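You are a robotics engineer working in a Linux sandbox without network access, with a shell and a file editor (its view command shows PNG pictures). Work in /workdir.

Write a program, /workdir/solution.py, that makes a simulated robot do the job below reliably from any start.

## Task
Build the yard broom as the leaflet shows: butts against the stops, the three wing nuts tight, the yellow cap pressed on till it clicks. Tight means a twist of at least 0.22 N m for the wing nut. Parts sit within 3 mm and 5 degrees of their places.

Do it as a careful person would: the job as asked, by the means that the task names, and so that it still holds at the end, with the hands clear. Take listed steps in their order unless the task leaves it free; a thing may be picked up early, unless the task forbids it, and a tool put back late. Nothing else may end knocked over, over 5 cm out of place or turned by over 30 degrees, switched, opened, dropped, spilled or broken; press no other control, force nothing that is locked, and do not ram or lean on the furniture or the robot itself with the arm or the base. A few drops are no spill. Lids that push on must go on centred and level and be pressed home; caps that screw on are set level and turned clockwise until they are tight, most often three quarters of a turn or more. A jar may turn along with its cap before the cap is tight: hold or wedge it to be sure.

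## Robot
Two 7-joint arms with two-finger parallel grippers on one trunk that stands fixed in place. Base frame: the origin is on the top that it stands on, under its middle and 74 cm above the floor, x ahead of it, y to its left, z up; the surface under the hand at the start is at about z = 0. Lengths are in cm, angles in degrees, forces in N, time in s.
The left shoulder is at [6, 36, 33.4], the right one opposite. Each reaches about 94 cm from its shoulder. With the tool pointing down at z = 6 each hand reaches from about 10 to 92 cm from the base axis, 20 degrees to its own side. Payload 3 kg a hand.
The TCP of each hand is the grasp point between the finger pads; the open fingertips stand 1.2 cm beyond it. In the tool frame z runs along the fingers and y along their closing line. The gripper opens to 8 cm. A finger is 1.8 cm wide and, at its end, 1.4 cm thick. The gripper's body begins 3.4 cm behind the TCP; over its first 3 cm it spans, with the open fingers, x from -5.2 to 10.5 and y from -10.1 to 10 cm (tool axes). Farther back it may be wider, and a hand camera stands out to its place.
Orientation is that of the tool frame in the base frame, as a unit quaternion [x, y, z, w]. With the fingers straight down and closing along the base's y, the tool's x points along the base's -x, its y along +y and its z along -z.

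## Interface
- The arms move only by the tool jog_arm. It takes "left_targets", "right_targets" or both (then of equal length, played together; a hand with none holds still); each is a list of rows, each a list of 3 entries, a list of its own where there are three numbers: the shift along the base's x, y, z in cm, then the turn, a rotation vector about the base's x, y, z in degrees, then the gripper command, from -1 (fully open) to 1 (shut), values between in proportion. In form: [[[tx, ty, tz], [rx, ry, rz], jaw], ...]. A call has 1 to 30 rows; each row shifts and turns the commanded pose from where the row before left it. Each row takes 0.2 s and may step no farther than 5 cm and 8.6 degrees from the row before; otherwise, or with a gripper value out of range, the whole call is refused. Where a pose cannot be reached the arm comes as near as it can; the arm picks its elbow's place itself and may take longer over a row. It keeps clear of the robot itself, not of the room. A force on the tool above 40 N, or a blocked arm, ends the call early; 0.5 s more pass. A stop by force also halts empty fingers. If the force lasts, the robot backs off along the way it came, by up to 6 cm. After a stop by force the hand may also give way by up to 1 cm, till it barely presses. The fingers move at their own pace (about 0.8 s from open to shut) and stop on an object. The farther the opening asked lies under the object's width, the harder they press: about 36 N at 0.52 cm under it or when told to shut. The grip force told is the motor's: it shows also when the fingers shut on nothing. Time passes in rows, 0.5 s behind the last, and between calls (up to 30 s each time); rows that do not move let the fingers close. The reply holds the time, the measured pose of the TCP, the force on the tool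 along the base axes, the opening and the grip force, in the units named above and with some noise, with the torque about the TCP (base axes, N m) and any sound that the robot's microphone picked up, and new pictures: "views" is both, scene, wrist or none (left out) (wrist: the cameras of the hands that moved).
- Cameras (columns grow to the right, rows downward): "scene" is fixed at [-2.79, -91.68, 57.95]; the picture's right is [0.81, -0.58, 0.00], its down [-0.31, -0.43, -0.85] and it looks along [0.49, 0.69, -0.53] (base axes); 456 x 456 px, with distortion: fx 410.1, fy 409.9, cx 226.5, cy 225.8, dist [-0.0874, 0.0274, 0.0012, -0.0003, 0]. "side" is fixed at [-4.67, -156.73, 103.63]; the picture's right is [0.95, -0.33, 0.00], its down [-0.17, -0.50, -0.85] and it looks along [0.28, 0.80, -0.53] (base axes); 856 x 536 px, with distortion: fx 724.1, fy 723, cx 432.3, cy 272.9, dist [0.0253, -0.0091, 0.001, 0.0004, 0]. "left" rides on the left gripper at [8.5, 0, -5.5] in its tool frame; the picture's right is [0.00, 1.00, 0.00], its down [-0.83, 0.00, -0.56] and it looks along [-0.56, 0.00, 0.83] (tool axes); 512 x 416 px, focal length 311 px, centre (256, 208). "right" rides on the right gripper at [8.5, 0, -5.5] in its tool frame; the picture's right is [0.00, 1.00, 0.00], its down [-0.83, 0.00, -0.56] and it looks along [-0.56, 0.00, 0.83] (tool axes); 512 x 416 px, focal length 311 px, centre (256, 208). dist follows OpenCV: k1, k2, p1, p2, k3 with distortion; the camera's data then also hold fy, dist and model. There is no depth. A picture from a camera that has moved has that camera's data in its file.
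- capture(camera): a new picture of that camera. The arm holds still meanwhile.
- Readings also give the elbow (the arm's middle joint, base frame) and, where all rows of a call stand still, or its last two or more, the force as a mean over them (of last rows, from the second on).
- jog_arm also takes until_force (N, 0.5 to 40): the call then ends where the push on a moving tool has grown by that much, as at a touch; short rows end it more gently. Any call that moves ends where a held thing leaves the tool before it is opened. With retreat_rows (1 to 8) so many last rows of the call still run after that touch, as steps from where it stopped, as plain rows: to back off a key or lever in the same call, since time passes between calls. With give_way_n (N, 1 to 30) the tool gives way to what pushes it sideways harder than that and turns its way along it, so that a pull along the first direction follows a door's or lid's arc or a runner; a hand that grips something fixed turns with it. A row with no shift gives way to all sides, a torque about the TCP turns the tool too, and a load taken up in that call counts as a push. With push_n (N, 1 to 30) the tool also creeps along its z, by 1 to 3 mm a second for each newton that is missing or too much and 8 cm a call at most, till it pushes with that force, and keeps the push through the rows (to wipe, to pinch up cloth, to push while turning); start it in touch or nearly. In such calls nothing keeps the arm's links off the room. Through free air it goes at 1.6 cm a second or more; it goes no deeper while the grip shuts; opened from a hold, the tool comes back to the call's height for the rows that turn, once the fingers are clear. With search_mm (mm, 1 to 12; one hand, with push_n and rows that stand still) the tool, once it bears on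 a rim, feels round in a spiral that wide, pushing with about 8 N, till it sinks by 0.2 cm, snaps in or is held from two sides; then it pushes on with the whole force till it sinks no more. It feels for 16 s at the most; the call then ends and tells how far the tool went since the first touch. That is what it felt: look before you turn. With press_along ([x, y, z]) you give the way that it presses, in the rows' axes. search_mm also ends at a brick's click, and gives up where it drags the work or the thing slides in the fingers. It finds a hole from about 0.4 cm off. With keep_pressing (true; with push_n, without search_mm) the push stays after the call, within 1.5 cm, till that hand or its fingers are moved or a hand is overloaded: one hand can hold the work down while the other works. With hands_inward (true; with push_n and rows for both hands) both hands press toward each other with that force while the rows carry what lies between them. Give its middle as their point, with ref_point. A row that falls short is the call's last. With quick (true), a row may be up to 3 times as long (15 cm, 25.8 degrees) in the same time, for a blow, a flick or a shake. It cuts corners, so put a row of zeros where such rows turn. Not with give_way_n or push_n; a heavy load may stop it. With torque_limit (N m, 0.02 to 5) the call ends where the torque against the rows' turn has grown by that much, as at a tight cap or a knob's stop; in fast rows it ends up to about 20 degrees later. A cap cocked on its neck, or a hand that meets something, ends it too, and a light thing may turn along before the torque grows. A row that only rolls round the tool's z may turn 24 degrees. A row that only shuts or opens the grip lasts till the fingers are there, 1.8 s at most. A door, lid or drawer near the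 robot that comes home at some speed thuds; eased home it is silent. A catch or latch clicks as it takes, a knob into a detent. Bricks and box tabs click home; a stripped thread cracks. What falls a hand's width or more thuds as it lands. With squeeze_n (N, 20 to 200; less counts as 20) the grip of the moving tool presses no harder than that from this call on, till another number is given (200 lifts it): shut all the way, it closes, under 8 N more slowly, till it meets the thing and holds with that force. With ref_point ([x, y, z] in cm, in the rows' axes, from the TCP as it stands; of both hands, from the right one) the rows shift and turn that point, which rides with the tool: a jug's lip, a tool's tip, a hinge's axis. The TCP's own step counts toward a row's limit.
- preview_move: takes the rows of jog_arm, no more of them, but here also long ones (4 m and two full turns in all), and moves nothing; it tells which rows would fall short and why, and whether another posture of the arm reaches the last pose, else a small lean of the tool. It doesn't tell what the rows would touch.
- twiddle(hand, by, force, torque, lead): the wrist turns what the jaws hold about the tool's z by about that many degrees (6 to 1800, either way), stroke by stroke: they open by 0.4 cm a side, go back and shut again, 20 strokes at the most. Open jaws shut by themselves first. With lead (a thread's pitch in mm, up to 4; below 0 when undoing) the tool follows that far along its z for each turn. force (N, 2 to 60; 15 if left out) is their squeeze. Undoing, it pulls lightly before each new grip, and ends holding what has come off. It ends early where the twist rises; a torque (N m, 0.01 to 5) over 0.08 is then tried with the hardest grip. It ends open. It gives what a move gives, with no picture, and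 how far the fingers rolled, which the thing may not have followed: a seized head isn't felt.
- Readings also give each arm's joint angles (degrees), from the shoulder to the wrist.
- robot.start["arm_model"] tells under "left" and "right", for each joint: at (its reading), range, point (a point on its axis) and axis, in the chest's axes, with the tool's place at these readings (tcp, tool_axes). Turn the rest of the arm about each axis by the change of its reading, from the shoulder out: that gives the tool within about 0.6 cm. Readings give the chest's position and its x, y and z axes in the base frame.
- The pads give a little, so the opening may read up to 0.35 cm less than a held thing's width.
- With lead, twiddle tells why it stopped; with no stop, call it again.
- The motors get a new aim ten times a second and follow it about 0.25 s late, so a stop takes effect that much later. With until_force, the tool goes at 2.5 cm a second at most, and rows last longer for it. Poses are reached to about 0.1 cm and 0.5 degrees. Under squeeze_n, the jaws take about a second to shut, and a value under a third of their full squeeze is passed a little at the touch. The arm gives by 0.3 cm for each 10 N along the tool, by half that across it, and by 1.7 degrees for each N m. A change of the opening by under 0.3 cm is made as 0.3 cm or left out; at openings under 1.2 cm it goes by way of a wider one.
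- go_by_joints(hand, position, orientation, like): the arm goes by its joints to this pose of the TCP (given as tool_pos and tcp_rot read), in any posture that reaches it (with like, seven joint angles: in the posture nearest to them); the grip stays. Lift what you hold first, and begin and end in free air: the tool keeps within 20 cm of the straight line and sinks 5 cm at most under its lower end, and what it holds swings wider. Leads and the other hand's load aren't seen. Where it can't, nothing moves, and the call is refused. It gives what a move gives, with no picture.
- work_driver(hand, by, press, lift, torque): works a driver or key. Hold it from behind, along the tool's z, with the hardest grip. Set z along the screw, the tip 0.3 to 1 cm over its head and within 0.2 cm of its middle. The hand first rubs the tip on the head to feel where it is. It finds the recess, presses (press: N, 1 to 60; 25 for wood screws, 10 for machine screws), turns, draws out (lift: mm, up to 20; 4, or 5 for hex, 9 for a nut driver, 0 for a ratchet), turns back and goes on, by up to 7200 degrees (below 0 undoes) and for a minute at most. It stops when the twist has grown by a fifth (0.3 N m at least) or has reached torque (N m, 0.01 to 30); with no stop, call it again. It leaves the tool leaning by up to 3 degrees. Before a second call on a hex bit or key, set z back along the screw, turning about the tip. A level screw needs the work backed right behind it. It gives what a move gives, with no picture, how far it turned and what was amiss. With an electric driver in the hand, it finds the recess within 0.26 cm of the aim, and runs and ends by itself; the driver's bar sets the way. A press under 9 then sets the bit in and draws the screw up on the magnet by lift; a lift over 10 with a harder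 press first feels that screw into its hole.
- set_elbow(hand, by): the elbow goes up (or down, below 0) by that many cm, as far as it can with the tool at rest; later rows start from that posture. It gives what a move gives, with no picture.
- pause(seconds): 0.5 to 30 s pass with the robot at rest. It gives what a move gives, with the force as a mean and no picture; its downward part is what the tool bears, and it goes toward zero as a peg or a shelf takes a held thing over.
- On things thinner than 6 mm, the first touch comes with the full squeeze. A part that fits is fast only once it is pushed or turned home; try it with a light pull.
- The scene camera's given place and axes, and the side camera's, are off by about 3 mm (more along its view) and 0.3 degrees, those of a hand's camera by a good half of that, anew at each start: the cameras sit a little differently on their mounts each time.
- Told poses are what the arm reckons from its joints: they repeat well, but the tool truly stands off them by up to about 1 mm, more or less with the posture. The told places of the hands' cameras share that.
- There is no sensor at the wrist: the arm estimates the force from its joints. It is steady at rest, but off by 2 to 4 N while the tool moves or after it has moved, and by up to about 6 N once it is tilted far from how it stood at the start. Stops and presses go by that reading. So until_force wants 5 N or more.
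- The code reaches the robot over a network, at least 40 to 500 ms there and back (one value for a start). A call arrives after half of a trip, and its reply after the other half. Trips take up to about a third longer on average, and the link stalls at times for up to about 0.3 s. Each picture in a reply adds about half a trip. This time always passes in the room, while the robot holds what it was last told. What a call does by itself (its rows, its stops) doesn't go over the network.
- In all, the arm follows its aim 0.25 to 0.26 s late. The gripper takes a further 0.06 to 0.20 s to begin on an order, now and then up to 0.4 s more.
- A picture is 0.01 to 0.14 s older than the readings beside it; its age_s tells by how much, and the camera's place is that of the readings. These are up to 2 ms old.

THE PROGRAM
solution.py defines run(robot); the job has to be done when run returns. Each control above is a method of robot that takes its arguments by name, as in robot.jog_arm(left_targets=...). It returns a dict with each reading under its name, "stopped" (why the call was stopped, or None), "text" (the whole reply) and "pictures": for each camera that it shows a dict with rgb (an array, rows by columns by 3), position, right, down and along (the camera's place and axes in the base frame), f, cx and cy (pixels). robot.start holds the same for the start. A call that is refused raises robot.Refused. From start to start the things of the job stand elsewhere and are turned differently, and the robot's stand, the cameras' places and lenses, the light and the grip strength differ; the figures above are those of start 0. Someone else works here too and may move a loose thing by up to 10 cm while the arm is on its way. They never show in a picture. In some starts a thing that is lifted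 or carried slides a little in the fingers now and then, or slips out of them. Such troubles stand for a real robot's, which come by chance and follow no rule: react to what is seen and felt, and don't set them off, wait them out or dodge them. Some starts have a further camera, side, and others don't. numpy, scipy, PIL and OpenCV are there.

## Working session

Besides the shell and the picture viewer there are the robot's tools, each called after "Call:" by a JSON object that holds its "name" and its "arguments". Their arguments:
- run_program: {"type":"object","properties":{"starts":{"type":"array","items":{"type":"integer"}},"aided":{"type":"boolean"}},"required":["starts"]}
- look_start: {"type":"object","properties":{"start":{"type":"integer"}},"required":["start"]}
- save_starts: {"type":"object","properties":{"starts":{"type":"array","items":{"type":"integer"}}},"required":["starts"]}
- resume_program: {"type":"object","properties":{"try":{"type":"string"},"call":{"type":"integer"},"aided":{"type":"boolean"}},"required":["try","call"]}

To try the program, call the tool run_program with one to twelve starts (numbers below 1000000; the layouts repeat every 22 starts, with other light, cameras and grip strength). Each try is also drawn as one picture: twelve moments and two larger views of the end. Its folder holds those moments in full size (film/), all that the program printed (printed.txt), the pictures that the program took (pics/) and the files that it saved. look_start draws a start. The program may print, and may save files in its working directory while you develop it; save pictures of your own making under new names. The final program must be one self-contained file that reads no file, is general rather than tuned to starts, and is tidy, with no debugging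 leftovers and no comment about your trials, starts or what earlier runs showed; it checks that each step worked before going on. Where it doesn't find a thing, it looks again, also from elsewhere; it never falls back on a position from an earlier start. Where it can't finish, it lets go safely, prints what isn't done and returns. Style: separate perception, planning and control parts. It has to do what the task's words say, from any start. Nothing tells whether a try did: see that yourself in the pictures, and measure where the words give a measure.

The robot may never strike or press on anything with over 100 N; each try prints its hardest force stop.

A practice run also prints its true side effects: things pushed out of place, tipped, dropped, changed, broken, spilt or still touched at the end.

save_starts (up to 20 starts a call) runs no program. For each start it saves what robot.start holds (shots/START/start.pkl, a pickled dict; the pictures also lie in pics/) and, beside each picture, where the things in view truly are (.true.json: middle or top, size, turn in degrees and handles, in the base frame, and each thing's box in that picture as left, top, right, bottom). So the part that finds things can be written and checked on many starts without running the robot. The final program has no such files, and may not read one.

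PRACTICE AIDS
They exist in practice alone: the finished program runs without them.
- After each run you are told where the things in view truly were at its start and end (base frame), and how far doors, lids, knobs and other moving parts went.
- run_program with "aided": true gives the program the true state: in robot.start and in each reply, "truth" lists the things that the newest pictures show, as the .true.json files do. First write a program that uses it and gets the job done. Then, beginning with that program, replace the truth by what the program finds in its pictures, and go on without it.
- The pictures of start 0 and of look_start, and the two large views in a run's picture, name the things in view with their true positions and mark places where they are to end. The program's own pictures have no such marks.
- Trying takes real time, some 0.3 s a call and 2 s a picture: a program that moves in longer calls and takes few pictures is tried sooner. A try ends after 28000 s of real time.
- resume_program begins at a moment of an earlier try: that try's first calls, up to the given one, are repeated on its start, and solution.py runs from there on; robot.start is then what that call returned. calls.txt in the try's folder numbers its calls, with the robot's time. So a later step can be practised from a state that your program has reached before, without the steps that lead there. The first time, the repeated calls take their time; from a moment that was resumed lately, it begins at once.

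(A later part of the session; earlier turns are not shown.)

```bash
cd /workdir && cat src/p20_view.py src/p30_find.py
```

```text
# ======================================================================================
# Perception
# ======================================================================================

CAMERA_MOUNT = Pose((8.5, 0, -5.5), turn(-34.2 * EY) @ turn(90 * EZ))

Fit = namedtuple("Fit", "pose share seen")


class Camera:
    """What is known of one hand camera: how it sits off its told place, and its colour cast."""

    def __init__(self):
        self.offset = Pose()
        self.gains = np.ones(3, np.float32)


class View:
    """One picture of a hand camera, with the poses of the camera and of its tool."""

    def __init__(self, picture, camera, opening):
        u, _, vt = np.linalg.svd(np.column_stack([picture[k] for k in ("right", "down", "along")]))
        told = Pose(picture["position"], u @ vt)
        self.tool = told @ CAMERA_MOUNT.inv()
        self.eye = told @ camera.offset
        self.rgb = np.asarray(picture["rgb"], np.float32) * camera.gains
        self.focal = picture["f"]
        self.centre = np.array([picture["cx"], picture["cy"]]) - 0.5
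        self.opening = opening
        self.clear = np.ones(self.rgb.shape[:2], np.uint8)
        self._cues = {}
        self._hide_fingers()

    def _hide_fingers(self):
        rings = [(1.0, 0.95, -0.06, 1.5), (-0.65, 1.0, -0.06, 1.6), (-0.65, 1.0, 0.7, 1.6), (-4.0, 1.3, 0.2, 3.0)]
        for side in (1, -1):
            for pair in (rings[:2], rings[2:]):
                self.hide(self.tool([(sx * half, side * (self.opening / 2 + y), z)
                                     for z, half, *ys in pair for y in ys for sx in (1, -1)]))

    def outline(self, corners):
        """The pixels that the convex body with these corners covers."""
        hull = cv2.convexHull(np.clip(self.project(corners) * 8, -30000, 30000).astype(np.int32))
        return cv2.fillConvexPoly(np.zeros_like(self.clear), hull, 1, shift=3)

    def hide(self, corners):
        """Leave out of account whatever lies behind the body with these corners."""
        self.clear &= 1 - cv2.dilate(self.outline(corners), np.ones((5, 5)))

    def project(self, points):
        local = (np.asarray(points, float) - self.eye.p) @ self.eye.R
        return local[..., :2] / np.maximum(local[..., 2:], 0.05) * self.focal + self.centre

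    def on_level(self, pixels, z):
        """Where the rays of these pixels meet the height z."""
        flat = (np.asarray(pixels, float) - self.centre) / self.focal
        rays = np.concatenate([flat, np.ones_like(flat[..., :1])], -1) @ self.eye.R.T
        return self.eye.p + rays * (z - self.eye.p[2]) / np.minimum(rays[..., 2:], -1e-3)

    def sample(self, image, pixels, mode=cv2.INTER_LINEAR):
        shape = pixels.shape[:-1]
        flat = np.clip(pixels, -1e4, 1e4).astype(np.float32).reshape(-1, 2)
        grid = np.concatenate([flat, np.zeros((-len(flat) % 1024, 2), np.float32)]).reshape(-1, 1024, 2)
        values = cv2.remap(image, grid, None, mode, borderMode=cv2.BORDER_REPLICATE)
        return values.reshape(-1, *image.shape[2:])[:len(flat)].reshape(*shape, *image.shape[2:])

    def shows(self, pixels, border=3):
        far = np.array(self.clear.shape[::-1]) - 1 - border
        inside = np.all((pixels >= border) & (pixels <= far), axis=-1)
        return inside & (self.sample(self.clear, pixels, cv2.INTER_NEAREST) > 0)

    def cue(self, name):
        """The picture as one number a pixel (three for "any") that marks a kind of surface."""
        if name not in self._cues:
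            red, green, blue = np.moveaxis(self.rgb, -1, 0)
            self._cues[name] = np.ascontiguousarray({
                "any": lambda: self.rgb * 0.58,
                "light": lambda: self.rgb.mean(-1),
                "dark": lambda: -self.rgb.mean(-1),
                "blue": lambda: blue - red,
                "warm": lambda: 90 * np.log((red + 20) / (blue + 20)),
                "green": lambda: 1.5 * green - red - 0.5 * blue,
                "yellow": lambda: (red + green) / 2 - blue,
            }[name](), np.float32)
        return self._cues[name]

    def mask(self, colour):
        """The pixels that have the colour of a kind of thing."""
        if "mask " + colour not in self._cues:
            red, green, blue = np.moveaxis(np.log(cv2.GaussianBlur(self.rgb, (0, 0), 0.8) + 6), -1, 0)
            self._cues["mask " + colour] = (self.clear & {
                "blue": lambda: blue - red > 0.5,
                "green": lambda: (green - red > 0.15) & (green - blue > 0.3),
                "yellow": lambda: (green - blue > 0.72) & (red - green < 0.33) & (red - green > -0.1),
                "warm": lambda: (red - blue > 0.17) & (red - green > 0.02),
                "brown": lambda: (red - blue > 0.42) & (red - green > 0.23),
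                "plain": lambda: red - blue < 0.17,
                "pale": lambda: (np.abs(red - blue) < 0.17) & (green > np.median(green) + 0.2),
                "black": lambda: (np.abs(red - blue) < 0.5) & (green < np.percentile(green, 70) - 0.75),
            }[colour]()).astype(np.uint8)
        return self._cues["mask " + colour]


def gather(edges):
    """One array each for the points, the tangents and the cues of a list of edges."""
    return (np.vstack([e.points for e in edges]), np.vstack([e.tangents for e in edges]),
            np.concatenate([[e.cue] * len(e.points) for e in edges]))


def image_normals(view, points, tangents):
    """The pixels of edge points, and the unit normals there that point to the cue's side."""
    pixels = view.project(points)
    along = unit(view.project(points + 0.01 * tangents) - pixels)
    return pixels, along[..., ::-1] * (1, -1)


def edge_offsets(view, pixels, normals, cue, reach):
    """How far along its normal each point's edge lies in the picture, and how strong it is."""
    steps = np.arange(-reach - 2.0, reach + 2.01, 0.5)
    spots = (pixels[:, None, None] + steps[:, None, None] * normals[:, None, None]
             + np.array([-1.0, 0, 1])[:, None] * (normals[:, ::-1] * (1, -1))[:, None, None])
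    profile = view.sample(view.cue(cue), spots, cv2.INTER_CUBIC).mean(2)
    slope = 2 * ndimage.gaussian_filter1d(profile, 1.5, axis=1, order=1)
    if slope.ndim == 3:
        slope = np.linalg.norm(slope, axis=-1)
    before, here, after = slope[:, :-2], slope[:, 1:-1], slope[:, 2:]
    peaks = np.where((here >= before) & (here > after), here, 0) * np.exp(-0.7 * (steps[1:-1] / reach) ** 2)
    row, best = np.arange(len(pixels)), np.argmax(peaks, 1)
    before, here, after = before[row, best], here[row, best], after[row, best]
    fine = 0.25 * (before - after) / np.minimum(before - 2 * here + after, -1e-6)
    return steps[best + 1] + np.clip(fine, -0.5, 0.5), np.where(peaks[row, best] > 0, here, 0)


def match_edges(shape, pose, view, reach):
    """Per edge point that shows: its offset, its strength, and the offset's gain per change of pose."""
    points, tangents, cues = gather(shape(pose.inv()(view.eye.p)))
    pixels, normals = image_normals(view, pose(points), tangents @ pose.R.T)
    keep = view.shows(pixels)
    points, cues, pixels, normals = points[keep], cues[keep], pixels[keep], normals[keep]
    offsets, strengths = np.zeros((2, len(points)))
    for cue in set(cues):
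        mine = cues == cue
        offsets[mine], strengths[mine] = edge_offsets(view, pixels[mine], normals[mine], cue, reach)
    local = (pose(points) - view.eye.p) @ view.eye.R
    slant = -np.sum(normals * local[:, :2], 1) / local[:, 2]
    per_shift = (np.column_stack([normals, slant]) * view.focal / local[:, 2:]) @ view.eye.R.T @ pose.R
    return offsets, strengths, np.hstack([per_shift, np.radians(np.cross(points, per_shift))])


def fit_pose(shape, guess, views, slack, reaches=(8, 5, 3, 2, 1.5), axes=None):
    """Move a shape from a guessed pose till its edges lie on those of the pictures.

    slack tells how far it may stray along and about the x, y and z of axes (its own, if
    none are given). The fit also tells how many edge points show and what share was met.
    """
    axes = guess if axes is None else axes
    held = axes.inv() @ guess
    lever = np.cross(np.eye(3), held.p).T * np.pi / 180
    basis = np.block([[held.R.T, held.R.T @ lever], [np.zeros((3, 3)), held.R.T]]) * np.asarray(slack, float)
    state, pose = np.zeros(6), guess
    for reach in reaches:
        offsets, strengths, gains = map(np.concatenate, zip(*(match_edges(shape, pose, v, reach) for v in views)))
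        if len(offsets) < 8:
            return Fit(pose, 0.0, len(offsets))
        trust, gains, step = np.clip((strengths - 1.5) / 4, 0, 1), gains @ basis, np.zeros(6)
        for scale in reach * np.array([1.0, 0.6, 0.4, 0.3, 0.25, 0.25]):
            weights = trust / (1 + ((offsets - gains @ step) / scale) ** 2) ** 2
            step = np.linalg.solve(gains.T * weights @ gains + np.eye(6), gains.T @ (weights * offsets) - state)
        state += step
        pose = axes.varied(state * slack) @ held
    met = (np.abs(offsets - gains @ step) < 1.0) & (strengths > 2.5)
    return Fit(pose, float(met.mean()), len(offsets))


def edge_scores(shape, pose, view, shifts, blur):
    """How well a shape's edges are met (0 to 1) for each of many small shifts of one pose."""
    points, tangents, cues = gather(shape(pose.inv()(view.eye.p)))
    pixels, normals = image_normals(view, pose(points), tangents @ pose.R.T)
    pixels = view.project(pose(points) + np.asarray(shifts)[:, None])
    votes = np.zeros(pixels.shape[:2])
    for cue in set(cues):
        mine = cues == cue
        slopes = view.sample(gradient(view, "light" if cue == "any" else cue, blur), pixels[:, mine])
        across = np.sum(slopes * normals[mine], -1) / np.sqrt(np.sum(slopes ** 2, -1) + (5.0 / blur) ** 2)
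        votes[:, mine] = 1.5 * across ** 2 - 0.5 if cue == "any" else across * np.abs(across)
    shown = view.shows(pixels)
    return (votes * shown).sum(1) / np.maximum(shown.sum(1), 0.6 * len(points))


def gradient(view, cue, blur):
    key = f"slope {cue} {blur}"
    if key not in view._cues:
        smooth = cv2.GaussianBlur(view.cue(cue), (0, 0), blur)
        view._cues[key] = np.dstack([cv2.Scharr(smooth, -1, 1, 0), cv2.Scharr(smooth, -1, 0, 1)]) / 32
    return view._cues[key]


def level_shifts(span, step):
    ticks = np.arange(-int(span / step), int(span / step) + 1) * step
    return np.array([(x, y, 0) for x in ticks for y in ticks])


def search_pose(shape, poses, views, shifts, blur=1.5, keep=1):
    """The best few of all these poses under all these shifts."""
    found = []
    for pose in poses:
        scores = sum(edge_scores(shape, pose, view, shifts, blur) for view in views)
        found.append((scores.max(), pose.shifted(shifts[np.argmax(scores)])))
    return [pose for _, pose in sorted(found, key=lambda item: -item[0])[:keep]]


def best_fit(shape, guesses, views, slack, **options):
    return max((fit_pose(shape, guess, views, slack, **options) for guess in guesses), key=lambda fit: fit.share)


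def calibrate(camera, pictures, opening):
    """Take a camera's colour cast from the grey table, and its place from the finger pads."""
    camera.offset, camera.gains = Pose(), np.ones(3, np.float32)
    views = [View(picture, camera, opening) for picture in pictures]
    pixels = np.vstack([view.rgb[view.clear > 0][::7] for view in views]) + 1
    tint = np.median(pixels / pixels.mean(1, keepdims=True), axis=0)
    camera.gains = (1 / tint).astype(np.float32)
    for view in views:
        view.eye = Pose()
        view.clear[:] = 1
    pads = lambda eye: pads_shape(opening)
    shifts, fits = level_shifts(0.64, 0.04), []
    for depth in (-0.5, -0.25, 0.0, 0.25, 0.5):
        tool, = search_pose(pads, [CAMERA_MOUNT.inv().shifted(depth * EZ)], views, shifts, 2.5)
        fits.append(fit_pose(pads, tool, views, (0.3, 0.3, 0.3, 0, 0, 0.2), (6, 4, 3, 2, 1.5, 1.5), Pose(tool.p)))
    best = max(fits, key=lambda fit: fit.share)
    if best.share > 0.5:
        camera.offset = CAMERA_MOUNT.inv() @ best.pose.inv()
    return best.share


TABLE = np.array([(-6.0, -85.0), (84.0, 100.0)])
ON_TABLE = (1.0, 1.0, 0.02, 0.0, 0.0, 4.0)
FINE = (4, 3, 2, 1.5)
BUNDLE_REST = Pose(BUTT_RADIUS * EZ, turn(-1.0 * EY))


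class TopView:
    """Pictures laid together as if seen from straight above, true at the height z."""

    def __init__(self, views, z, step=0.4):
        corners = np.vstack([view.on_level([(0, 0), (511, 0), (0, 415), (511, 415)], 0.0) for view in views])
        low, high = np.clip([corners[:, :2].min(0), corners[:, :2].max(0)], *TABLE)
        xs, ys = (np.arange(a, b + 2 * step, step) for a, b in zip(low, high))
        self.views, self.step = views, step
        self.points = np.stack(np.meshgrid(xs, ys, [z]), -1)[:, :, 0]
        self.pixels = [view.project(self.points) for view in views]
        self.shown = np.array([view.shows(pixels) for view, pixels in zip(views, self.pixels)])

    def mean(self, image_of):
        """Per cell, the mean over the views that show it; zero where none does."""
        values = [view.sample(np.float32(image_of(view)), pixels) for view, pixels in zip(self.views, self.pixels)]
        return np.float32((values * self.shown).sum(0) / np.maximum(self.shown.sum(0), 1))

    def evidence(self, colour):
        return self.mean(lambda view: 2.0 * view.mask(colour) - 1)

    def peaks(self, scores, least, apart, most=16):
        """The cells with the highest scores, best first, none closer to another than apart."""
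        scores, found = scores.copy(), []
        while scores.max() > least and len(found) < most:
            cell = np.unravel_index(np.argmax(scores), scores.shape)
            found.append(cell)
            scores[np.linalg.norm(self.points - self.points[cell], axis=-1) < apart] = -1
        return found

    def matches(self, stencil, yaws, least, apart):
        """Poses where a stencil fits. It lists (colour, polygon of that colour, polygon of its surround)."""
        size = int(max(np.linalg.norm(outer, axis=1).max() for _, _, outer in stencil) / self.step) + 1
        maps = [self.evidence(colour) for colour, _, _ in stencil]
        best, best_yaw = np.full((2, *maps[0].shape), -1.0)
        for yaw in yaws:
            scores, to_cells = 0, turn(yaw * EZ)[:2, :2].T / self.step
            for evidence, (_, *polygons) in zip(maps, stencil):
                inner, outer = (cv2.fillPoly(np.zeros((2 * size + 1, 2 * size + 1), np.float32),
                                             [np.int32(16 * (corners @ to_cells + size))], 1.0, shift=4)
                                for corners in polygons)
                ring = outer * (1 - inner)
                kernel = (inner / inner.sum() - ring / ring.sum()) / (2 * len(stencil))
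                scores = scores + cv2.filter2D(evidence, -1, kernel, borderType=cv2.BORDER_CONSTANT)
            best_yaw[scores > best] = yaw
            best = np.maximum(best, scores)
        return [Pose(self.points[cell], turn(best_yaw[cell] * EZ)) for cell in self.peaks(best, least, apart)]


def good(fits, share):
    """The poses of the fits that meet this share of their edges, best first."""
    return [fit.pose for fit in sorted(fits, key=lambda fit: -fit.share) if fit.share > share]


def half_turned(pose, length=0.0):
    """The pose end for end, of a thing that reaches this far along its x."""
    return pose @ Pose.flat(length, 0, 0, 180)


def standing(point, yaw=0.0):
    """The pose of a grip or cap that stands on its mouth."""
    return Pose(point, turn(yaw * EZ) @ turn(-90 * EY))


def lying_nut(middle, yaw, roll=0.0):
    """The pose of a nut on its side, with its thread along yaw."""
    return Pose(middle, turn(yaw * EZ) @ turn(90 * EY) @ turn((90 + roll) * EZ)) @ Pose(-0.95 * EZ)


def share_of(colour, points, views):
    """The share of these points that the views show in this colour."""
    votes = np.concatenate([view.sample(view.mask(colour), view.project(points))[view.shows(view.project(points))]
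                            for view in views])
    return float(votes.mean()) if len(votes) else 0.0


def has_ribs(pose, views):
    """Tell a shell from a cover by how much the picture varies where the ribs are."""
    spots = pose([(x, side * y, 1.2) for x in np.arange(-6.6, -1, 0.4) for y in np.arange(6.6, 9, 0.1)
                  for side in (1, -1)])
    slopes = [0.0]
    for view in views:
        pixels = view.project(spots)
        slope = np.linalg.norm(view.sample(gradient(view, "light", 1.0), pixels), axis=-1)
        slopes.extend((slope / (view.sample(view.cue("light"), pixels) + 1))[view.shows(pixels)])
    return np.median(slopes) > 0.021


def find_plates(views, ribbed):
    stencil = [("blue", OUTLINE * 0.97, OUTLINE * (1.3, 1.2))]
    fits = [fit_pose(shell_shape if ribbed else cover_shape, guess.shifted(-SHELL_FLOOR * EZ), views, ON_TABLE)
            for guess in TopView(views, SHELL_FLOOR).matches(stencil, range(0, 360, 6), 0.5, 14)]
    return [pose for pose in good(fits, 0.3) if has_ribs(pose, views) == ribbed]


def find_shells(views):
    return find_plates(views, True)


def find_covers(views):
    return find_plates(views, False)


def find_trays(views):
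    """The tray shows as the strip of light wood beside the bar."""
    stencil = [("warm", rectangle(3.0, 13.3), rectangle(4.8, 15.0))]
    fits = [best_fit(tray_shape, [pose @ Pose((1.6, 0, -TRAY_TOP)) for pose in (strip, half_turned(strip))],
                     views, ON_TABLE)
            for strip in TopView(views, TRAY_TOP).matches(stencil, range(0, 180, 4), 0.45, 10)[:5]]
    wood = np.array([(x, y, TRAY_TOP) for x in (-4.3, -0.5, 0.5) for y in range(-12, 13)])
    return [pose for pose in good(fits, 0.4)
            if share_of("warm", pose(wood), views) - share_of("brown", pose(wood), views) > 0.45][:1]


def find_bars(views):
    """The bar shows as a strip that lacks the colour of the tray, or is lighter than the table."""
    fits = []
    for colour, z in (("plain", BAR_ON_TRAY[2]), ("pale", BAR_THICK)):
        stencil = [(colour, rectangle(1.1, 11.6), rectangle(2.6, 13.0))]
        fits += [fit_pose(bar_shape, guess, views, (1, 1, 0.3, 0, 0, 4))
                 for guess in TopView(views, z).matches(stencil, range(0, 180, 3), 0.35, 8)[:4]]
    return good(fits, 0.65)[:1]


def find_bundles(views):
    tie = np.mean(TIE)
    body = np.array([(0, -0.8), (11, -0.8), (35, -1.3), (35, 1.3), (11, 0.8), (0, 0.8)]) - (tie, 0)
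    stencil = [("green", rectangle(0.7, 0.8), rectangle(2.0, 1.0)),
               ("warm", body, rectangle(19.0, 2.0, (BUNDLE_LENGTH / 2 - tie, 0)))]
    rest = Pose((-tie, 0, -1.4)) @ BUNDLE_REST
    return good([fit_pose(bundle_shape, guess @ rest, views, (1.0, 0.5, 0.02, 0, 0, 2.0))
                 for guess in TopView(views, 1.4).matches(stencil, range(0, 360, 3), 0.5, 2.0)], 0.35)


def find_handles(views):
    stencil = [("brown", rectangle(16.3, 0.9), rectangle(18.0, 2.6))]
    guesses = [guess @ Pose(-HANDLE_LENGTH / 2 * EX)
               for guess in TopView(views, HANDLE_RADIUS).matches(stencil, range(0, 180, 3), 0.4, 6)[:4]]
    return good([best_fit(handle_shape, (guess, half_turned(guess, HANDLE_LENGTH)), views, ON_TABLE)
                 for guess in guesses], 0.52)[:1]


def find_grips(views):
    """A standing grip is dark at every height over one spot; a lying one is a dark strip."""
    layers = [TopView(views, z) for z in (GRIP_RADIUS, 4.0, 6.5, 9.5)]
    top, dark = layers[0], sum(layer.evidence("black") for layer in layers) / len(layers)
    fits = [fit_pose(grip_shape, standing(top.points[cell] * (1, 1, 0)), views, (0.02, 1, 1, 0, 0, 0))
            for cell in top.peaks(cv2.blur(dark, (5, 5)) - cv2.blur(dark, (17, 17)), 0.4, 3.0, 10)]
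    stencil = [("black", rectangle(5.3, 1.2), rectangle(7.0, 3.0))]
    fits += [fit_pose(grip_shape, guess @ Pose(-GRIP_LENGTH / 2 * EX), views, ON_TABLE)
             for guess in top.matches(stencil, range(0, 180, 6), 0.5, 6)[:6]]
    core = [(x, y, z) for x in range(1, 11) for y, z in ((0, 0), (0.8, 0), (-0.8, 0), (0, 0.8), (0, -0.8))]
    return [pose for pose in good(fits, 0.55) if share_of("black", pose(core), views) > 0.8][:1]


def cap_overlap(pose, views):
    """How well a cap's body is filled with yellow, less the yellow that even its loop leaves out."""
    body = np.vstack([arc(x * EX, CAP_RADIUS, 16, "", e1=EY, e2=EZ).points for x in (0, CAP_BODY)])
    loop = np.vstack([arc(3.3 * EX, 1.0, 12, "", e2=across).points for across in (EY, EZ)])
    scores = []
    for view in views:
        if view.shows(view.project(pose(body))).all():
            inside, allowed, near = (view.outline(pose(points)) for points in (body, loop, body * 3 - (2.3, 0, 0)))
            yellow = view.mask("yellow")
            scores.append(((yellow & inside).sum() - (yellow & near & ~(inside | allowed)).sum()) / inside.sum())
    return np.mean(scores) if scores else 0.0


def find_caps(views):
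    top, fits = TopView(views, CAP_RADIUS, 0.25), []
    for cell in top.peaks(cv2.blur(top.evidence("yellow"), (9, 9)), 0.3, 5.0, 4):
        middle = top.points[cell]
        tries = [fit_pose(cap_shape, standing(middle * (1, 1, 0)), views, (0.02, 0.5, 0.5, 0, 0, 0))]
        tries += [fit_pose(cap_shape, Pose(middle, turn(yaw * EZ)) @ Pose(-1.4 * EX), views, (0.5, 0.5, 0.02, 0, 0, 15))
                  for yaw in range(0, 360, 30)]
        fits.append(max(tries, key=lambda fit: fit.share + 3 * cap_overlap(fit.pose, views)))
    return good(fits, 0.5)[:1]


def specks(view):
    """How much a picture varies both ways, round each pixel that has no colour."""
    shade = cv2.GaussianBlur(np.log(view.cue("light") + 15), (0, 0), 1.0)
    across, down = cv2.Scharr(shade, -1, 1, 0) / 32, cv2.Scharr(shade, -1, 0, 1) / 32
    coloured = view.mask("blue") | view.mask("green") | view.mask("yellow")
    grey = cv2.erode(view.clear & ~coloured, np.ones((5, 5))) * cv2.dilate(view.mask("plain"), np.ones((3, 3)))
    spread = 0.8 * view.focal / view.eye.p[2]
    a, b, c = (cv2.GaussianBlur(product * grey, (0, 0), spread) for product in (across ** 2, across * down, down ** 2))
    return np.sqrt(np.maximum((a + c) / 2 - np.hypot((a - c) / 2, b), 0) * spread / 6)


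def find_specks(views, vacant):
    """Spots where small metal parts may lie, the likeliest first; vacant tells which points count."""
    top = TopView(views, 1.0, 0.3)
    scores = top.mean(specks)
    likely = scores > 0.012
    scores[likely] *= vacant(top.points[likely])
    scores *= scores >= cv2.dilate(scores, np.ones((7, 7)))
    return [top.points[cell] for cell in top.peaks(scores, 0.012, 2.5, 10)]


def fit_nut(spot, floor, views):
    """The best fit of a nut that stands or lies near this spot, on a floor of this height."""
    upright = [Pose.flat(*spot[:2], floor, yaw) for yaw in range(0, 180, 15)]
    lying = [lying_nut((*spot[:2], floor + BOSS_RADIUS), yaw, roll) for yaw in range(0, 360, 15) for roll in (-16, 0, 16)]
    return max((best_fit(nut_shape, search_pose(nut_shape, poses, views, level_shifts(1.3, 0.1), keep=3), views,
                         slack, reaches=FINE)
                for poses, slack in ((upright, (0.2, 0.2, 0.02, 0, 0, 6)), (lying, (0.2, 0.05, 0.2, 2, 6, 8)))),
               key=lambda fit: fit.share)


def find_leaflets(views):
    """The leaflet stands beyond the parts: first the line of its foot, then its place along that."""
    top = TopView(views, 0.0)
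    feet = top.matches([("pale", rectangle(1.0, 15.0, (1.0, 0)), rectangle(2.0, 15.0))], range(-20, 21, 2), 0.25, 12)
    fits = []
    for foot in [foot for foot in feet if foot.p[0] > 45][:3]:
        foot = fit_pose(leaflet_shape, foot, views, (1, 0, 0, 0, 0, 3)).pose
        foot, = search_pose(leaflet_shape, [foot], views, np.outer(np.arange(-25, 25, 0.2), foot.R[:, 1]), 2.0)
        fits.append(fit_pose(leaflet_shape, foot, views, ON_TABLE))
    return good(fits, 0.35)[:1]


def find_wall(views, beyond):
    """The y at which the table ends on the left: where the pictures grow lighter all along x."""
    top = TopView(views, 0.0)
    rise = top.mean(lambda view: np.roll(view.cue("light"), -4, 1) / (np.roll(view.cue("light"), 4, 1) + 1) - 1)
    xs, ys = top.points[0, :, 0], top.points[:, 0, 1]
    rise = np.abs(np.median(rise[:, (xs > 25) & (xs < 75)], axis=1)) * (ys > beyond)
    return ys[np.argmax(rise)] - 1.5 if rise.max() > 0.08 else beyond + 6.0


def find_stands(views):
    """The middles of broad brown bases, whose sticks stand high."""
    top = TopView(views, 2.0)
    return [top.points[cell] for cell in top.peaks(cv2.blur(top.evidence("brown"), (15, 15)), 0.2, 6.0)]
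```

```bash
cd /workdir && cat src/p40_plan.py
```

```text
# ======================================================================================
# Planning. A stance is a tool pose as six numbers: x, y, z, yaw, pitch and roll.
# ======================================================================================

Solid = namedtuple("Solid", "low high pad", defaults=[0.0])
Kind = namedtuple("Kind", "name solids shape find grasps rest", defaults=[None] * 4)
# A grasp: the tool's pose in the thing's axes, the width between the fingers and their opening
# before. An exact one is fit for assembly. The hand first looks from peek farther on the camera's
# side, and it sets the thing down with the pitch put, which may tip the thing over.
Grasp = namedtuple("Grasp", "tool width opening cost exact peek put", defaults=[0.0, False, 0.0, 0.0])
Transfer = namedtuple("Transfer", "arm grasp target")

FINGERTIP = 1.2
HOVER = 7.0


class Thing:
    """Something on the table. It is fitted once it has its place in the broom."""

    def __init__(self, kind, pose):
        self.kind, self.pose, self.fitted = kind, pose, False


def corners(solid):
    return np.array(list(itertools.product(*zip(np.subtract(solid.low, solid.pad), np.add(solid.high, solid.pad)))))


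def balls(solids, spacing=1.5):
    """Rows of x, y, z and radius that fill these solids."""
    return np.array([(*point, solid.pad) for solid in solids for point in itertools.product(
        *(np.linspace(a, b, int(np.ceil((b - a) / spacing)) + 1) for a, b in zip(solid.low, solid.high)))])


def middle_of(kind):
    return np.mean([np.add(solid.low, solid.high) / 2 for solid in kind.solids], axis=0)


def lowest(body):
    return np.min(body[:, 2] - body[:, 3])


def moved(pose, body):
    return np.column_stack([pose(body[:, :3]), body[:, 3]])


@functools.lru_cache(maxsize=None)
def gripper_balls(opening):
    inner = opening / 2
    fingers = [Solid((-0.9, min(side * a, side * b), z0), (0.9, max(side * a, side * b), z1)) for side in (1, -1)
               for a, b, z0, z1 in ((inner, inner + 1.4, -0.6, FINGERTIP), (inner + 0.3, inner + 2.3, -3.4, -1.8))]
    housing = [Solid((-1.6, -8.6, -8.9), (1.6, 8.6, -4.9), 1.5), Solid((-5.2, -1.8, -8.5), (-5.2, 1.8, -4.5)),
               Solid((9.23, 0, -6.58), (9.23, 0, -6.58), 1.85), Solid((4, 0, -9), (8, 0, -9), 1.2),
               Solid((0, 0, -22), (0, 0, -14), 6.0)]
    return np.vstack([balls(fingers, 1.0), balls(housing, 2.0)])


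class Obstacles:
    """The solids of some things. The arms shun the robot's own parts by a little more."""

    def __init__(self, things):
        pairs = [(thing, solid) for thing in things for solid in thing.kind.solids]
        self.things = [thing for thing, _ in pairs]
        self.axes = np.array([thing.pose.R for thing in self.things]).reshape(-1, 3, 3)
        self.centres = np.array([t.pose(np.add(s.low, s.high) / 2) for t, s in pairs]).reshape(-1, 3)
        self.halves = np.array([np.subtract(s.high, s.low) / 2 for _, s in pairs]).reshape(-1, 3)
        self.pads = np.array([solid.pad for _, solid in pairs])
        self.shunned = np.array([3.0 * (thing.kind is ARM_BASE) for thing in self.things])
        self.spans = np.einsum("nij,nj->ni", np.abs(self.axes), self.halves) + (self.pads + self.shunned)[:, None]

    def clearances(self, spots):
        """How far each of these spots on the table is from the nearest solid."""
        local = np.einsum("pnj,njk->pnk", np.pad(spots, ((0, 0), (0, 1)))[:, None] - self.centres, self.axes)
        return np.min(np.linalg.norm(np.maximum(np.abs(local) - self.halves, 0), axis=-1) - self.pads, axis=1)

    def near(self, body, margin, shy=False):
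        """The things that come nearer to these balls than the margin."""
        reach = body[:, 3].max() + margin
        low, high = body[:, :3].min(0) - reach, body[:, :3].max(0) + reach
        found = []
        for n in np.flatnonzero(np.all((self.centres + self.spans > low) & (self.centres - self.spans < high), 1)):
            outside = np.maximum(np.abs((body[:, :3] - self.centres[n]) @ self.axes[n]) - self.halves[n], 0)
            gap = np.min(np.sqrt(np.einsum("ij,ij->i", outside, outside)) - body[:, 3])
            if gap - self.pads[n] - shy * self.shunned[n] < margin and self.things[n] not in found:
                found.append(self.things[n])
        return found

    def meet_arm(self, arm, stances):
        """Whether an arm's links touch anything but the robot, which keeps clear of itself."""
        return any(thing.kind not in (ARM_BASE, POLE, IDLE_HAND) for thing in self.near(arm.links(stances), 0.0))


def stance_axes(stances):
    return Rotation.from_euler("ZYX", stances[..., 3:] * (1, -1, 1), degrees=True).as_matrix() * (-1, 1, -1)


def stance_pose(stance):
    return Pose(stance[:3], stance_axes(stance))


def raised(stance, by):
    return stance + (0, 0, by, 0, 0, 0)


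def backed(stance, by, aside=0.0):
    """The stance drawn back along the tool, and shifted toward the camera's side."""
    return stance + np.r_[stance_axes(stance) @ (aside, 0, -by), 0, 0, 0]


def between(a, b, step, angle):
    """The stances that lead evenly from a to b in steps no longer than these, b among them."""
    change = b - a
    count = max(np.linalg.norm(change[:3]) / step, (np.hypot(*change[3:5]) + abs(change[5])) / angle, 1)
    return np.linspace(a, b, int(np.ceil(count - 1e-9)) + 1)[1:]


class Arm:
    """What one arm can reach with its elbow up."""
    UPPER, FORE, WRIST, HAND = 32.66, 39.28, 8.8, 20.7

    def __init__(self, side, model, chest):
        self.side = side
        self.shoulder = np.add(chest, model["point"][0])
        self.mid_roll = np.mean(model["range"][6]) * np.sign(model["axis"][0][2] * -1)
        self.half_roll = np.ptp(model["range"][6]) / 2
        self.least_stretch = 20.8

    def stance(self, pose):
        """The stance of a tool pose, with the yaw that lies in the range of the last joint."""
        yaw, pitch, roll = Rotation.from_matrix(pose.R * (-1, 1, -1)).as_euler("ZYX", degrees=True)
        middle = heading(pose.p - self.shoulder) + self.mid_roll
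        return np.array([*pose.p, middle + wrap(yaw - middle), -pitch, roll])

    def posture(self, stances):
        """Per stance: the tool's axes, the level way outward, the way from wrist to hand, the wrist, the forearm's slope."""
        stances = np.atleast_2d(stances)
        axes = stance_axes(stances)
        along = axes[:, :, 2]
        hub = stances[:, :3] - self.HAND * along - self.shoulder
        outward = unit(hub * (1, 1, 0))
        offset = unit(outward - np.sum(outward * along, 1, keepdims=True) * along)
        wrist = hub - self.WRIST * offset
        stretch = np.linalg.norm(wrist, axis=1)
        bend = np.arccos(np.clip((self.FORE ** 2 + stretch ** 2 - self.UPPER ** 2) / (2 * self.FORE * stretch), -1, 1))
        return axes, outward, offset, wrist, np.arcsin(wrist[:, 2] / stretch) - bend

    def ease(self, stances):
        """How far the worst of these stances is from the arm's limits; below zero it is out of reach.

        A tool that leans sideways counts as a limit, for it makes the elbow swing out.
        """
        axes, outward, offset, wrist, slope = self.posture(stances)
        along, stretch = axes[:, :, 2], np.linalg.norm(wrist, axis=1)
        flex = np.degrees(slope - np.arctan2(np.sum(outward * along, 1), -along[:, 2])) + 77.9
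        aside = np.degrees(np.arcsin(np.abs(np.sum(np.cross(outward, EZ) * along, 1))))
        roll = np.degrees(np.arctan2(np.sum(offset * axes[:, :, 1], 1), -np.sum(offset * axes[:, :, 0], 1)))
        return np.min([stretch - self.least_stretch, 69.5 - stretch, np.sum(wrist * outward, 1) - 11.0,
                       (flex + 22.0 - 1.5 * aside) / 2, (21.5 - aside) / 3,
                       (self.half_roll - 6.0 - 0.6 * aside - np.abs(wrap(-roll - self.mid_roll))) / 4])

    def links(self, stances):
        """Balls that fill the wrist and the forearm at these stances."""
        _, outward, _, wrist, slope = self.posture(stances)
        forearm = np.cos(slope)[:, None] * outward + np.sin(slope)[:, None] * EZ
        centres = np.vstack([self.shoulder + wrist - back * forearm for back in (0, 10, 20, 30, self.FORE)])
        return np.column_stack([centres, np.full(len(centres), 8.0)])


def lowest_corner(pitch):
    """How far the lower corner of a fingertip lies under the TCP."""
    return FINGERTIP * np.cos(np.radians(pitch)) + 0.9 * abs(np.sin(np.radians(pitch)))


def shell_grasps(pose):
    return [Grasp(tool_pose((2.3, 0, SHELL_FLOOR + 0.12 + FINGERTIP), yaw), 3.34, 5.0, 0, True) for yaw in (0, 180)]


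def cover_grasps(pose):
    """By the knob; the exact ones bring a hole into the camera's view."""
    return [Grasp(tool_pose((KNOB_X, y, COVER_THICK + 0.15 + FINGERTIP), yaw), KNOB_WIDTH, 3.5, 0, y * yaw < 0, 2.0)
            for y in (0, 4.2, -4.2) for yaw in (90, -90)]


def bar_grasps(pose):
    depth = min(BAR_THICK + 0.1, pose.p[2] - 0.03)
    return [Grasp(tool_pose((0, y, FINGERTIP - depth), yaw), 2 * BAR_HALF[0], 4.2, 0, y * yaw < 0, 2.0)
            for y in (0, 4.2, -4.2) for yaw in (90, -90)]


def bundle_grasps(pose):
    """The exact ones have the tie in the camera's view."""
    return [Grasp(tool_pose((x, 0, FINGERTIP - 0.6), yaw), width, width + 1.3, abs(x - 17) / 2, yaw == 0 and 12 < x < 17,
                  max(x - 5, 0) * (yaw == 0 and x < 17))
            for x, width in ((16, 2.1), (13.5, 2.0), (22, 2.3), (28, 2.6), (7.5, 1.8), (3, 1.8)) for yaw in (0, 180)]


def handle_grasps(pose):
    return [Grasp(tool_pose((x, 0, FINGERTIP - 0.9), yaw), 2 * radius, 4.0, abs(x - 15) / 4, yaw == 0 and x < 10, 3.0)
            for x, radius in ((9.6, HANDLE_RADIUS), (16, HANDLE_RADIUS), (23, SPIGOT_RADIUS)) for yaw in (0, 180)]


def washer_grasps(pose):
    depth = min(WASHER_THICK + 0.1, pose.p[2] - 0.03)
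    return [Grasp(tool_pose((0, 0, FINGERTIP - depth), yaw), 2 * WASHER_RADIUS, 3.4, 0, True) for yaw in (0, 180)]


def is_upright(pose, axis):
    return pose.R[2, axis] > 0.7


def grip_grasps(pose):
    """A standing grip is laid on its side where that can be done."""
    width = 2 * GRIP_RADIUS
    if not is_upright(pose, 0):
        return [Grasp(tool_pose((x, 0, FINGERTIP - 1.1), yaw), width, 4.6, abs(x - 6) / 2, yaw == 0 and x == 6)
                for x in (6.0, 2.5, 9.5) for yaw in (0, 180)]
    return [Grasp(pose.inv() @ tool_pose(pose(x * EX), yaw, pitch), width, 5.0, cost, put=put)
            for x, pitch, put, cost in ((9.0, 50, -40, 0), (9.0, -60, 30, 1), (9.6, 0, 0, 30)) for yaw in range(0, 360, 15)]


def cap_grasps(pose):
    width = 2 * CAP_RADIUS
    if not is_upright(pose, 0):
        return [Grasp(tool_pose((1.3, 0, FINGERTIP - 1.05), yaw), width, 4.2, 0, yaw == 0) for yaw in (0, 180)]
    return [Grasp(pose.inv() @ tool_pose(pose.p + (lowest_corner(pitch) + 0.2) * EZ, yaw, pitch), width, 4.2, cost, put=put)
            for pitch, put, cost in ((-45, 28, 0), (28, -45, 0), (0, 0, 30)) for yaw in range(0, 360, 15)]


def nut_grasps(pose):
    """An upright nut is taken by its boss. A lying one is taken by its wing tips and stood up."""
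    if is_upright(pose, 2):
        return [Grasp(tool_pose((0, 0, FINGERTIP + 0.15), yaw), 2 * BOSS_RADIUS, 2.8, 0, True) for yaw in (0, 180)]
    thread, floor = heading(pose.R[:, 2]), pose.p[2] - BOSS_RADIUS
    span, grasps = 3.4 * np.hypot(*pose.R[:2, 0]), []
    for yaw, pitch, put, cost in ((180, 20, -48, 0), (0, -40, 28, 0), (180, 0, 0, 30), (0, 0, 0, 30)):
        tips = pose(1.45 * EZ) * (1, 1, 0) + 0.012 * abs(pitch) * level(thread)
        tool = tool_pose(tips + (floor + 0.08 + lowest_corner(pitch)) * EZ, thread + yaw, pitch)
        grasps.append(Grasp(pose.inv() @ tool, span, 4.6, cost, put=put))
    for yaw in (90, -90):
        tool = tool_pose(pose(0.8 * EZ) * (1, 1, 0) + (floor + 0.1 + FINGERTIP) * EZ, thread + yaw)
        grasps.append(Grasp(pose.inv() @ tool, 1.6, 3.0, 34))
    return grasps


def rests_level(height):
    """A function that tells how a thing comes to rest on the table when let go at a pose."""
    return lambda pose: Pose.flat(*pose.p[:2], height, pose.yaw)


def bundle_rest(pose):
    return rests_level(0.0)(pose) @ BUNDLE_REST


def tube_rest(radius):
    return lambda pose: standing(pose.p * (1, 1, 0)) if is_upright(pose, 0) else rests_level(radius)(pose)


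def nut_rest(pose):
    if is_upright(pose, 2):
        return rests_level(0.0)(pose)
    return lying_nut(pose(0.95 * EZ) * (1, 1, 0) + BOSS_RADIUS * EZ, heading(pose.R[:, 2]))


def rod(start, end, radius):
    return Solid((start + 0.6 * radius, 0, 0), (end - 0.6 * radius, 0, 0), radius)


def plate(top):
    return [Solid((-7.4, -12, 0), (1.5, 12, top)), Solid((1.5, -8.5, 0), (4.5, 8.5, top)),
            Solid((4.5, -4.5, 0), (7.4, 4.5, top))]


SHELL = Kind("shell", plate(SHELL_FLOOR)
             + [Solid((-7.4, -10, 0), (0.8, 10, STOP_TOP)), Solid((1.2, -1.7, 0), (7.2, 1.7, 1.9))]
             + [Solid(stud + STUD_RADIUS * EZ, stud + (STUD_TOP - STUD_RADIUS) * EZ, STUD_RADIUS) for stud in STUDS],
             shell_shape, find_shells, shell_grasps, rests_level(0))
COVER = Kind("cover", plate(COVER_THICK) + [Solid((KNOB_X - 0.8, -5.9, 0), (KNOB_X + 0.8, 5.9, KNOB_TOP))],
             cover_shape, find_covers, cover_grasps, rests_level(0))
BAR = Kind("clamp bar", [Solid((-1.3, -11.8, -BAR_THICK), (1.3, 11.8, 0))],
           bar_shape, find_bars, bar_grasps, rests_level(BAR_THICK))
BUNDLE = Kind("bundle", [rod(0, 9.5, BUTT_RADIUS), rod(9, 21, 1.12), rod(20, BUNDLE_LENGTH, 1.4)],
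              bundle_shape, find_bundles, bundle_grasps, bundle_rest)
HANDLE = Kind("handle", [rod(0, HANDLE_STEP, HANDLE_RADIUS), rod(HANDLE_STEP - 1, HANDLE_LENGTH, SPIGOT_RADIUS)],
              handle_shape, find_handles, handle_grasps, rests_level(HANDLE_RADIUS))
WASHER = Kind("washer", [Solid((-0.9, -0.9, -WASHER_THICK), (0.9, 0.9, 0))],
              washer_shape, None, washer_grasps, rests_level(WASHER_THICK))
NUT = Kind("wing nut", [Solid((-0.6, -0.6, 0), (0.6, 0.6, BOSS_HEIGHT)), Solid((-1.5, 0, 1.0), (1.5, 0, 1.7), 0.2)],
           nut_shape, None, nut_grasps, nut_rest)
GRIP = Kind("grip", [rod(0, GRIP_LENGTH, GRIP_RADIUS)], grip_shape, find_grips, grip_grasps, tube_rest(GRIP_RADIUS))
CAP = Kind("cap", [Solid((0.7, -0.7, -0.7), (1.6, 0.7, 0.7), 0.7), rod(2.3, CAP_LENGTH, 0.9)],
           cap_shape, find_caps, cap_grasps, tube_rest(CAP_RADIUS))
TRAY = Kind("tray", [Solid((-4.8, -13.5, 0), (4.8, 13.5, TRAY_TOP))]
            + [Solid((0.9, y - 0.5, 0), (5.0, y + 0.5, 2.0)) for y in (-7, 7)]
            + [Solid((x - 1.5, y - 0.35, 0), (x + 1.5, y + 0.35, 1.7)) for x, y, _ in WASHERS_ON_TRAY],
            tray_shape, find_trays)
LEAFLET = Kind("leaflet", [Solid((0, -LEAFLET_HALF, -16), (32, LEAFLET_HALF, 0), 0.3)])
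OTHER_WORK = Kind("other work", [Solid((20, -100, 0), (100, 0, 30))])
WALL = Kind("wall", [Solid((0, -200, 0), (20, 200, 150))])
ARM_BASE = Kind("robot", [Solid((0, 0, 0), (0, 0, 45), 7.5), Solid((-16, -6.5, 0), (-3, 6.5, 1), 3.0)])
POLE = Kind("pole", [Solid((-4, 0, 0), (0, 0, 60), 5.5)])
IDLE_HAND = Kind("idle hand", [Solid((-4, -9, -25), (9, 9, 0), 2.0)])
# The room that the broom takes, and that which the hands need round and over it.
HEAD_ROOM = Kind("head", plate(STUD_TOP))
FAN_ROOM = Kind("fan", [Solid((x - 7, -half, 0), (x, half, 3)) for x, half in zip(range(-7, -35, -7), (11, 12, 13, 14.3))])
LANE_ROOM = Kind("lane", [Solid((7, -3.5, 0), (50, 3.5, 3))])
HAND_ROOM = Kind("hands", [Solid((-19, -20, 6), (6, 20, 25)), Solid((6, -10, 6), (48, 10, 25))])


def slot(number):
    """Where a bundle lies in the shell: the grooves fan out from a point on the handle's side."""
    return (Pose.flat(FAN_CENTRE, 0, SHELL_FLOOR + BUTT_RADIUS, 180 + (number - 3.5) * FAN_STEP)
            @ Pose(STOP_RADIUS * EX))


class Workshop:
    """What is known of the table, and the plans that follow from it."""

    def __init__(self, arms):
        self.arms = arms
        self.parts = []
        self.fixtures = [Thing(ARM_BASE, Pose(arm.shoulder * (1, 1, 0))) for arm in arms]
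        self.fixtures += [Thing(POLE, Pose()), Thing(WALL, Pose((87.5, 0, 0)))]
        self.site = None

    def all(self, kind):
        return [thing for thing in self.parts + self.fixtures if thing.kind is kind]

    def loose(self, kind):
        return [thing for thing in self.all(kind) if not thing.fitted]

    def one(self, kind):
        return self.all(kind)[0]

    def obstacles(self, *but):
        return Obstacles([thing for thing in self.parts + self.fixtures if thing not in but])

    def rooms(self, *kinds):
        return [Thing(kind, self.site) for kind in kinds]

    def choose_site(self):
        """The shell's pose from which both arms do the whole job best, with least to clear away."""
        key_points = np.array([slot(0)(15 * EX), slot(7)(15 * EX), *STUDS, (11, 0, 0), (28, 0, 0), (42, 0, 0)])
        shell, bundles = self.one(SHELL), self.all(BUNDLE)
        bases = np.array([arm.shoulder[:2] for arm in self.arms])
        least = np.array([[arm.least_stretch + 9.5] for arm in self.arms])
        row = np.mean([bundle.pose.R[:, 0] for bundle in bundles], axis=0)
        choices = []
        for x, y, yaw in itertools.product(range(26, 48), range(-30, 70, 2), (*range(78, 103, 4), *range(-102, -77, 4))):
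            pose = Pose.flat(x, y, 0, yaw)
            radii = np.linalg.norm(pose(key_points)[:, :2] - bases[:, None], axis=-1)
            ease = np.minimum(np.minimum(radii - least, 75 - radii), radii[::-1] - 24)
            both = max(min(ease[a, 4], ease[1 - a, -2:].min()) for a in (0, 1))
            cost = -3 * min(ease.max(0).min(), both, 3) + 1.5 * (row @ pose.R[:, 0] > 0) + abs(wrap(yaw - 90, 180)) / 20
            choices.append((cost, pose))
        fixed, loose = Obstacles(self.fixtures), Obstacles([t for t in self.parts if t is not shell])
        head, fan, lane, hands = (balls(kind.solids, 2.5) for kind in (HEAD_ROOM, FAN_ROOM, LANE_ROOM, HAND_ROOM))
        best = (np.inf, None)
        for cost, pose in sorted(choices, key=lambda choice: choice[0]):
            if cost > best[0]:
                break
            if not fixed.near(moved(pose, np.vstack([head, fan, lane])), 1.2) and not fixed.near(moved(pose, hands), 1.0):
                cost += len(loose.near(moved(pose, head), 1.5)) + 0.3 * len(loose.near(moved(pose, fan), 0.5))
                best = min(best, (cost, pose), key=lambda choice: choice[0])
        if best[1] is None:
            raise Trouble("there is no room to build the broom")
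        self.site = best[1]

    def parking_stance(self, arm):
        """High up and drawn in, turned away from the other arm as far as the wall lets it."""
        walls = Obstacles(self.all(WALL))
        for yaw in np.sign(arm.shoulder[1]) * np.arange(50, -31, -10):
            stance = np.r_[arm.shoulder[:2] + 32 * level(yaw)[:2], 42, yaw, 0, 0]
            if not walls.near(moved(stance_pose(stance), gripper_balls(8.0)), 6.0):
                break
        return stance

    def allows(self, arm, tool, opening, obstacles):
        """Whether the arm can come down to this tool pose from above."""
        if tool.R[2, 2] > -0.3:
            return False
        stance = arm.stance(tool)
        body = moved(tool, gripper_balls(round(opening, 1)))
        return (lowest(body) > -0.05 and arm.ease([stance, raised(stance, HOVER), backed(stance, HOVER)]) > 0
                and not obstacles.near(body, 0.1, shy=True) and not obstacles.meet_arm(arm, stance))

    def picks(self, thing, pose, exact=False, without=None):
        """The arms and grasps by which a thing at this pose can be taken."""
        obstacles = self.obstacles(thing, without)
        return [(arm, grasp) for grasp in thing.kind.grasps(pose) for arm in self.arms
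                if (grasp.exact or not exact) and self.allows(arm, pose @ grasp.tool, grasp.opening, obstacles)]

    def blockers(self, thing):
        """The loose things without which this one could be taken."""
        return [other for other in self.parts if other is not thing and not other.fitted
                and self.picks(thing, thing.pose, without=other)]

    def effort(self, transfer, pose):
        """What a transfer of a thing from this pose costs: a poor grasp, much turning, a strained arm."""
        arm, grasp, target = transfer
        start, goal = arm.stance(pose @ grasp.tool), arm.stance(target @ grasp.tool)
        return grasp.cost + abs(goal[3] - start[3]) / 60 - min(arm.ease([start, goal]), 6.0)

    def deliveries(self, thing, pose, targets):
        """The ways to bring a thing from this pose to one of its places in the broom, best first."""
        fixed = Obstacles(self.fixtures)
        ways = [Transfer(arm, grasp, target) for arm, grasp in self.picks(thing, pose, exact=True) for target in targets
                if self.allows(arm, target @ grasp.tool, grasp.opening, fixed)]
        return sorted(ways, key=lambda way: self.effort(way, pose))

    def parkings(self, thing, suits):
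        """Ways to set a thing down clear of all else and of the broom, at a pose that suits, best first."""
        others = self.obstacles(thing)
        reserved = Obstacles(self.rooms(HEAD_ROOM, FAN_ROOM, LANE_ROOM))
        body, middle = balls(thing.kind.solids, 2.5), middle_of(thing.kind)
        spots = np.array(list(itertools.product(range(20, 75, 3), range(-60, 96, 3), range(-180, 180, 20))), float)
        spots = spots[others.clearances(spots[:, :2]) > 3.0]
        picks = sorted(self.picks(thing, thing.pose), key=lambda pick: self.effort(Transfer(*pick, thing.pose), thing.pose))
        choices = []
        for number, (arm, grasp) in enumerate(picks[:16]):
            start = arm.stance(thing.pose @ grasp.tool)
            radii = np.linalg.norm(spots[:, :2] - arm.shoulder[:2], axis=1)
            costs = (grasp.cost + number / 4 + np.linalg.norm(spots[:, :2] - thing.pose(middle)[:2], axis=1) / 8
                     + np.abs(spots[:, 2]) / 60 + np.maximum(np.abs(radii - 52) - 14, 0) / 2)
            choices += [(cost, arm, grasp, x, y, start[3] + yaw) for cost, (x, y, yaw) in zip(costs, spots) if cost < 45]
        for _, arm, grasp, x, y, yaw in sorted(choices, key=lambda choice: choice[0])[:30000]:
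            tool = tool_pose((0, 0, 0), yaw, grasp.put)
            target = tool @ grasp.tool.inv()
            height = 0.08 - min(lowest(moved(target, body)), -lowest_corner(grasp.put))
            target = target.shifted((x, y, height) - target(middle) * (1, 1, 0))
            footprint = moved(target, body)
            if (footprint[:, 0].min() > 12 and not reserved.near(footprint, 2.5)
                    and not others.near(footprint, 3.2 if footprint[:, 2].max() < 6 else 9.0)
                    and self.allows(arm, target @ grasp.tool, grasp.opening, others) and suits(thing.kind.rest(target))):
                yield Transfer(arm, grasp, target)

    def routes(self, arm, start, goal, opening, load, obstacles):
        """Ways from one stance to another, clear of the obstacles: up, across, by a hub if need be, down."""
        hand = gripper_balls(round(opening, 1))

        def clear(stances, margin):
            stances = np.vstack([stances[:1]] + [between(a, b, 2.5, 6.0) for a, b in zip(stances, stances[1:])])
            if arm.ease(stances[1:]) < min(0.0, arm.ease(start) - 1.0) or obstacles.meet_arm(arm, stances[1:]):
                return False
            axes = stance_axes(stances)
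            for body, shy in ((load, False), (hand, True)):
                if body is not None:
                    points = (body[:, :3] @ axes.transpose(0, 2, 1) + stances[:, None, :3]).reshape(-1, 3)
                    swept = np.column_stack([points, np.tile(body[:, 3], len(stances))])
                    if lowest(swept) < min(margin, 0.5) or obstacles.near(swept, margin, shy):
                        return False
            return True

        first, last = (end * (1, 1, 1, 1, 0, 0) for end in (start, goal))
        crossings = [[start, goal], [start, first, last, goal]]
        for x, y in itertools.product(range(30, 62, 6), range(-48, 84, 8)):
            turns = [np.array([x, y, 0, yaw, 0, 0]) for yaw in (start[3], (start[3] + goal[3]) / 2, goal[3])]
            crossings += [[start, turns[1], goal], [start, *turns[::2], goal], [start, first, *turns[::2], last, goal]]
        choices = [(rise + 3 * len(way) + np.linalg.norm(np.diff(np.array(way)[:, :2], axis=0), axis=1).sum(), rise, way)
                   for way in crossings for rise in (0, 3, 7, 12, 20, 30)]
        for _, rise, way in sorted(choices, key=lambda choice: choice[0])[:400]:
            way = np.array(way)
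            way[:, 2] = np.maximum(way[:, 2], min(start[2], goal[2]) + rise)
            if clear(way, 0.8):
                yield [*way, goal]

    def viewpoints(self, arm, eye, near):
        """Stances that put the hand camera at this place, looking down; those like a given stance first."""
        tools = [tool_pose(eye, near[3] + yaw, -20) @ Pose(-CAMERA_MOUNT.p) for yaw in range(0, 360, 20)]
        stances = [arm.stance(tool) for tool in tools if self.allows(arm, tool, 8.0, self.obstacles())]
        return sorted(stances, key=lambda s: abs(s[3] - near[3]) / 30 - min(arm.ease(s), 4.0))
```

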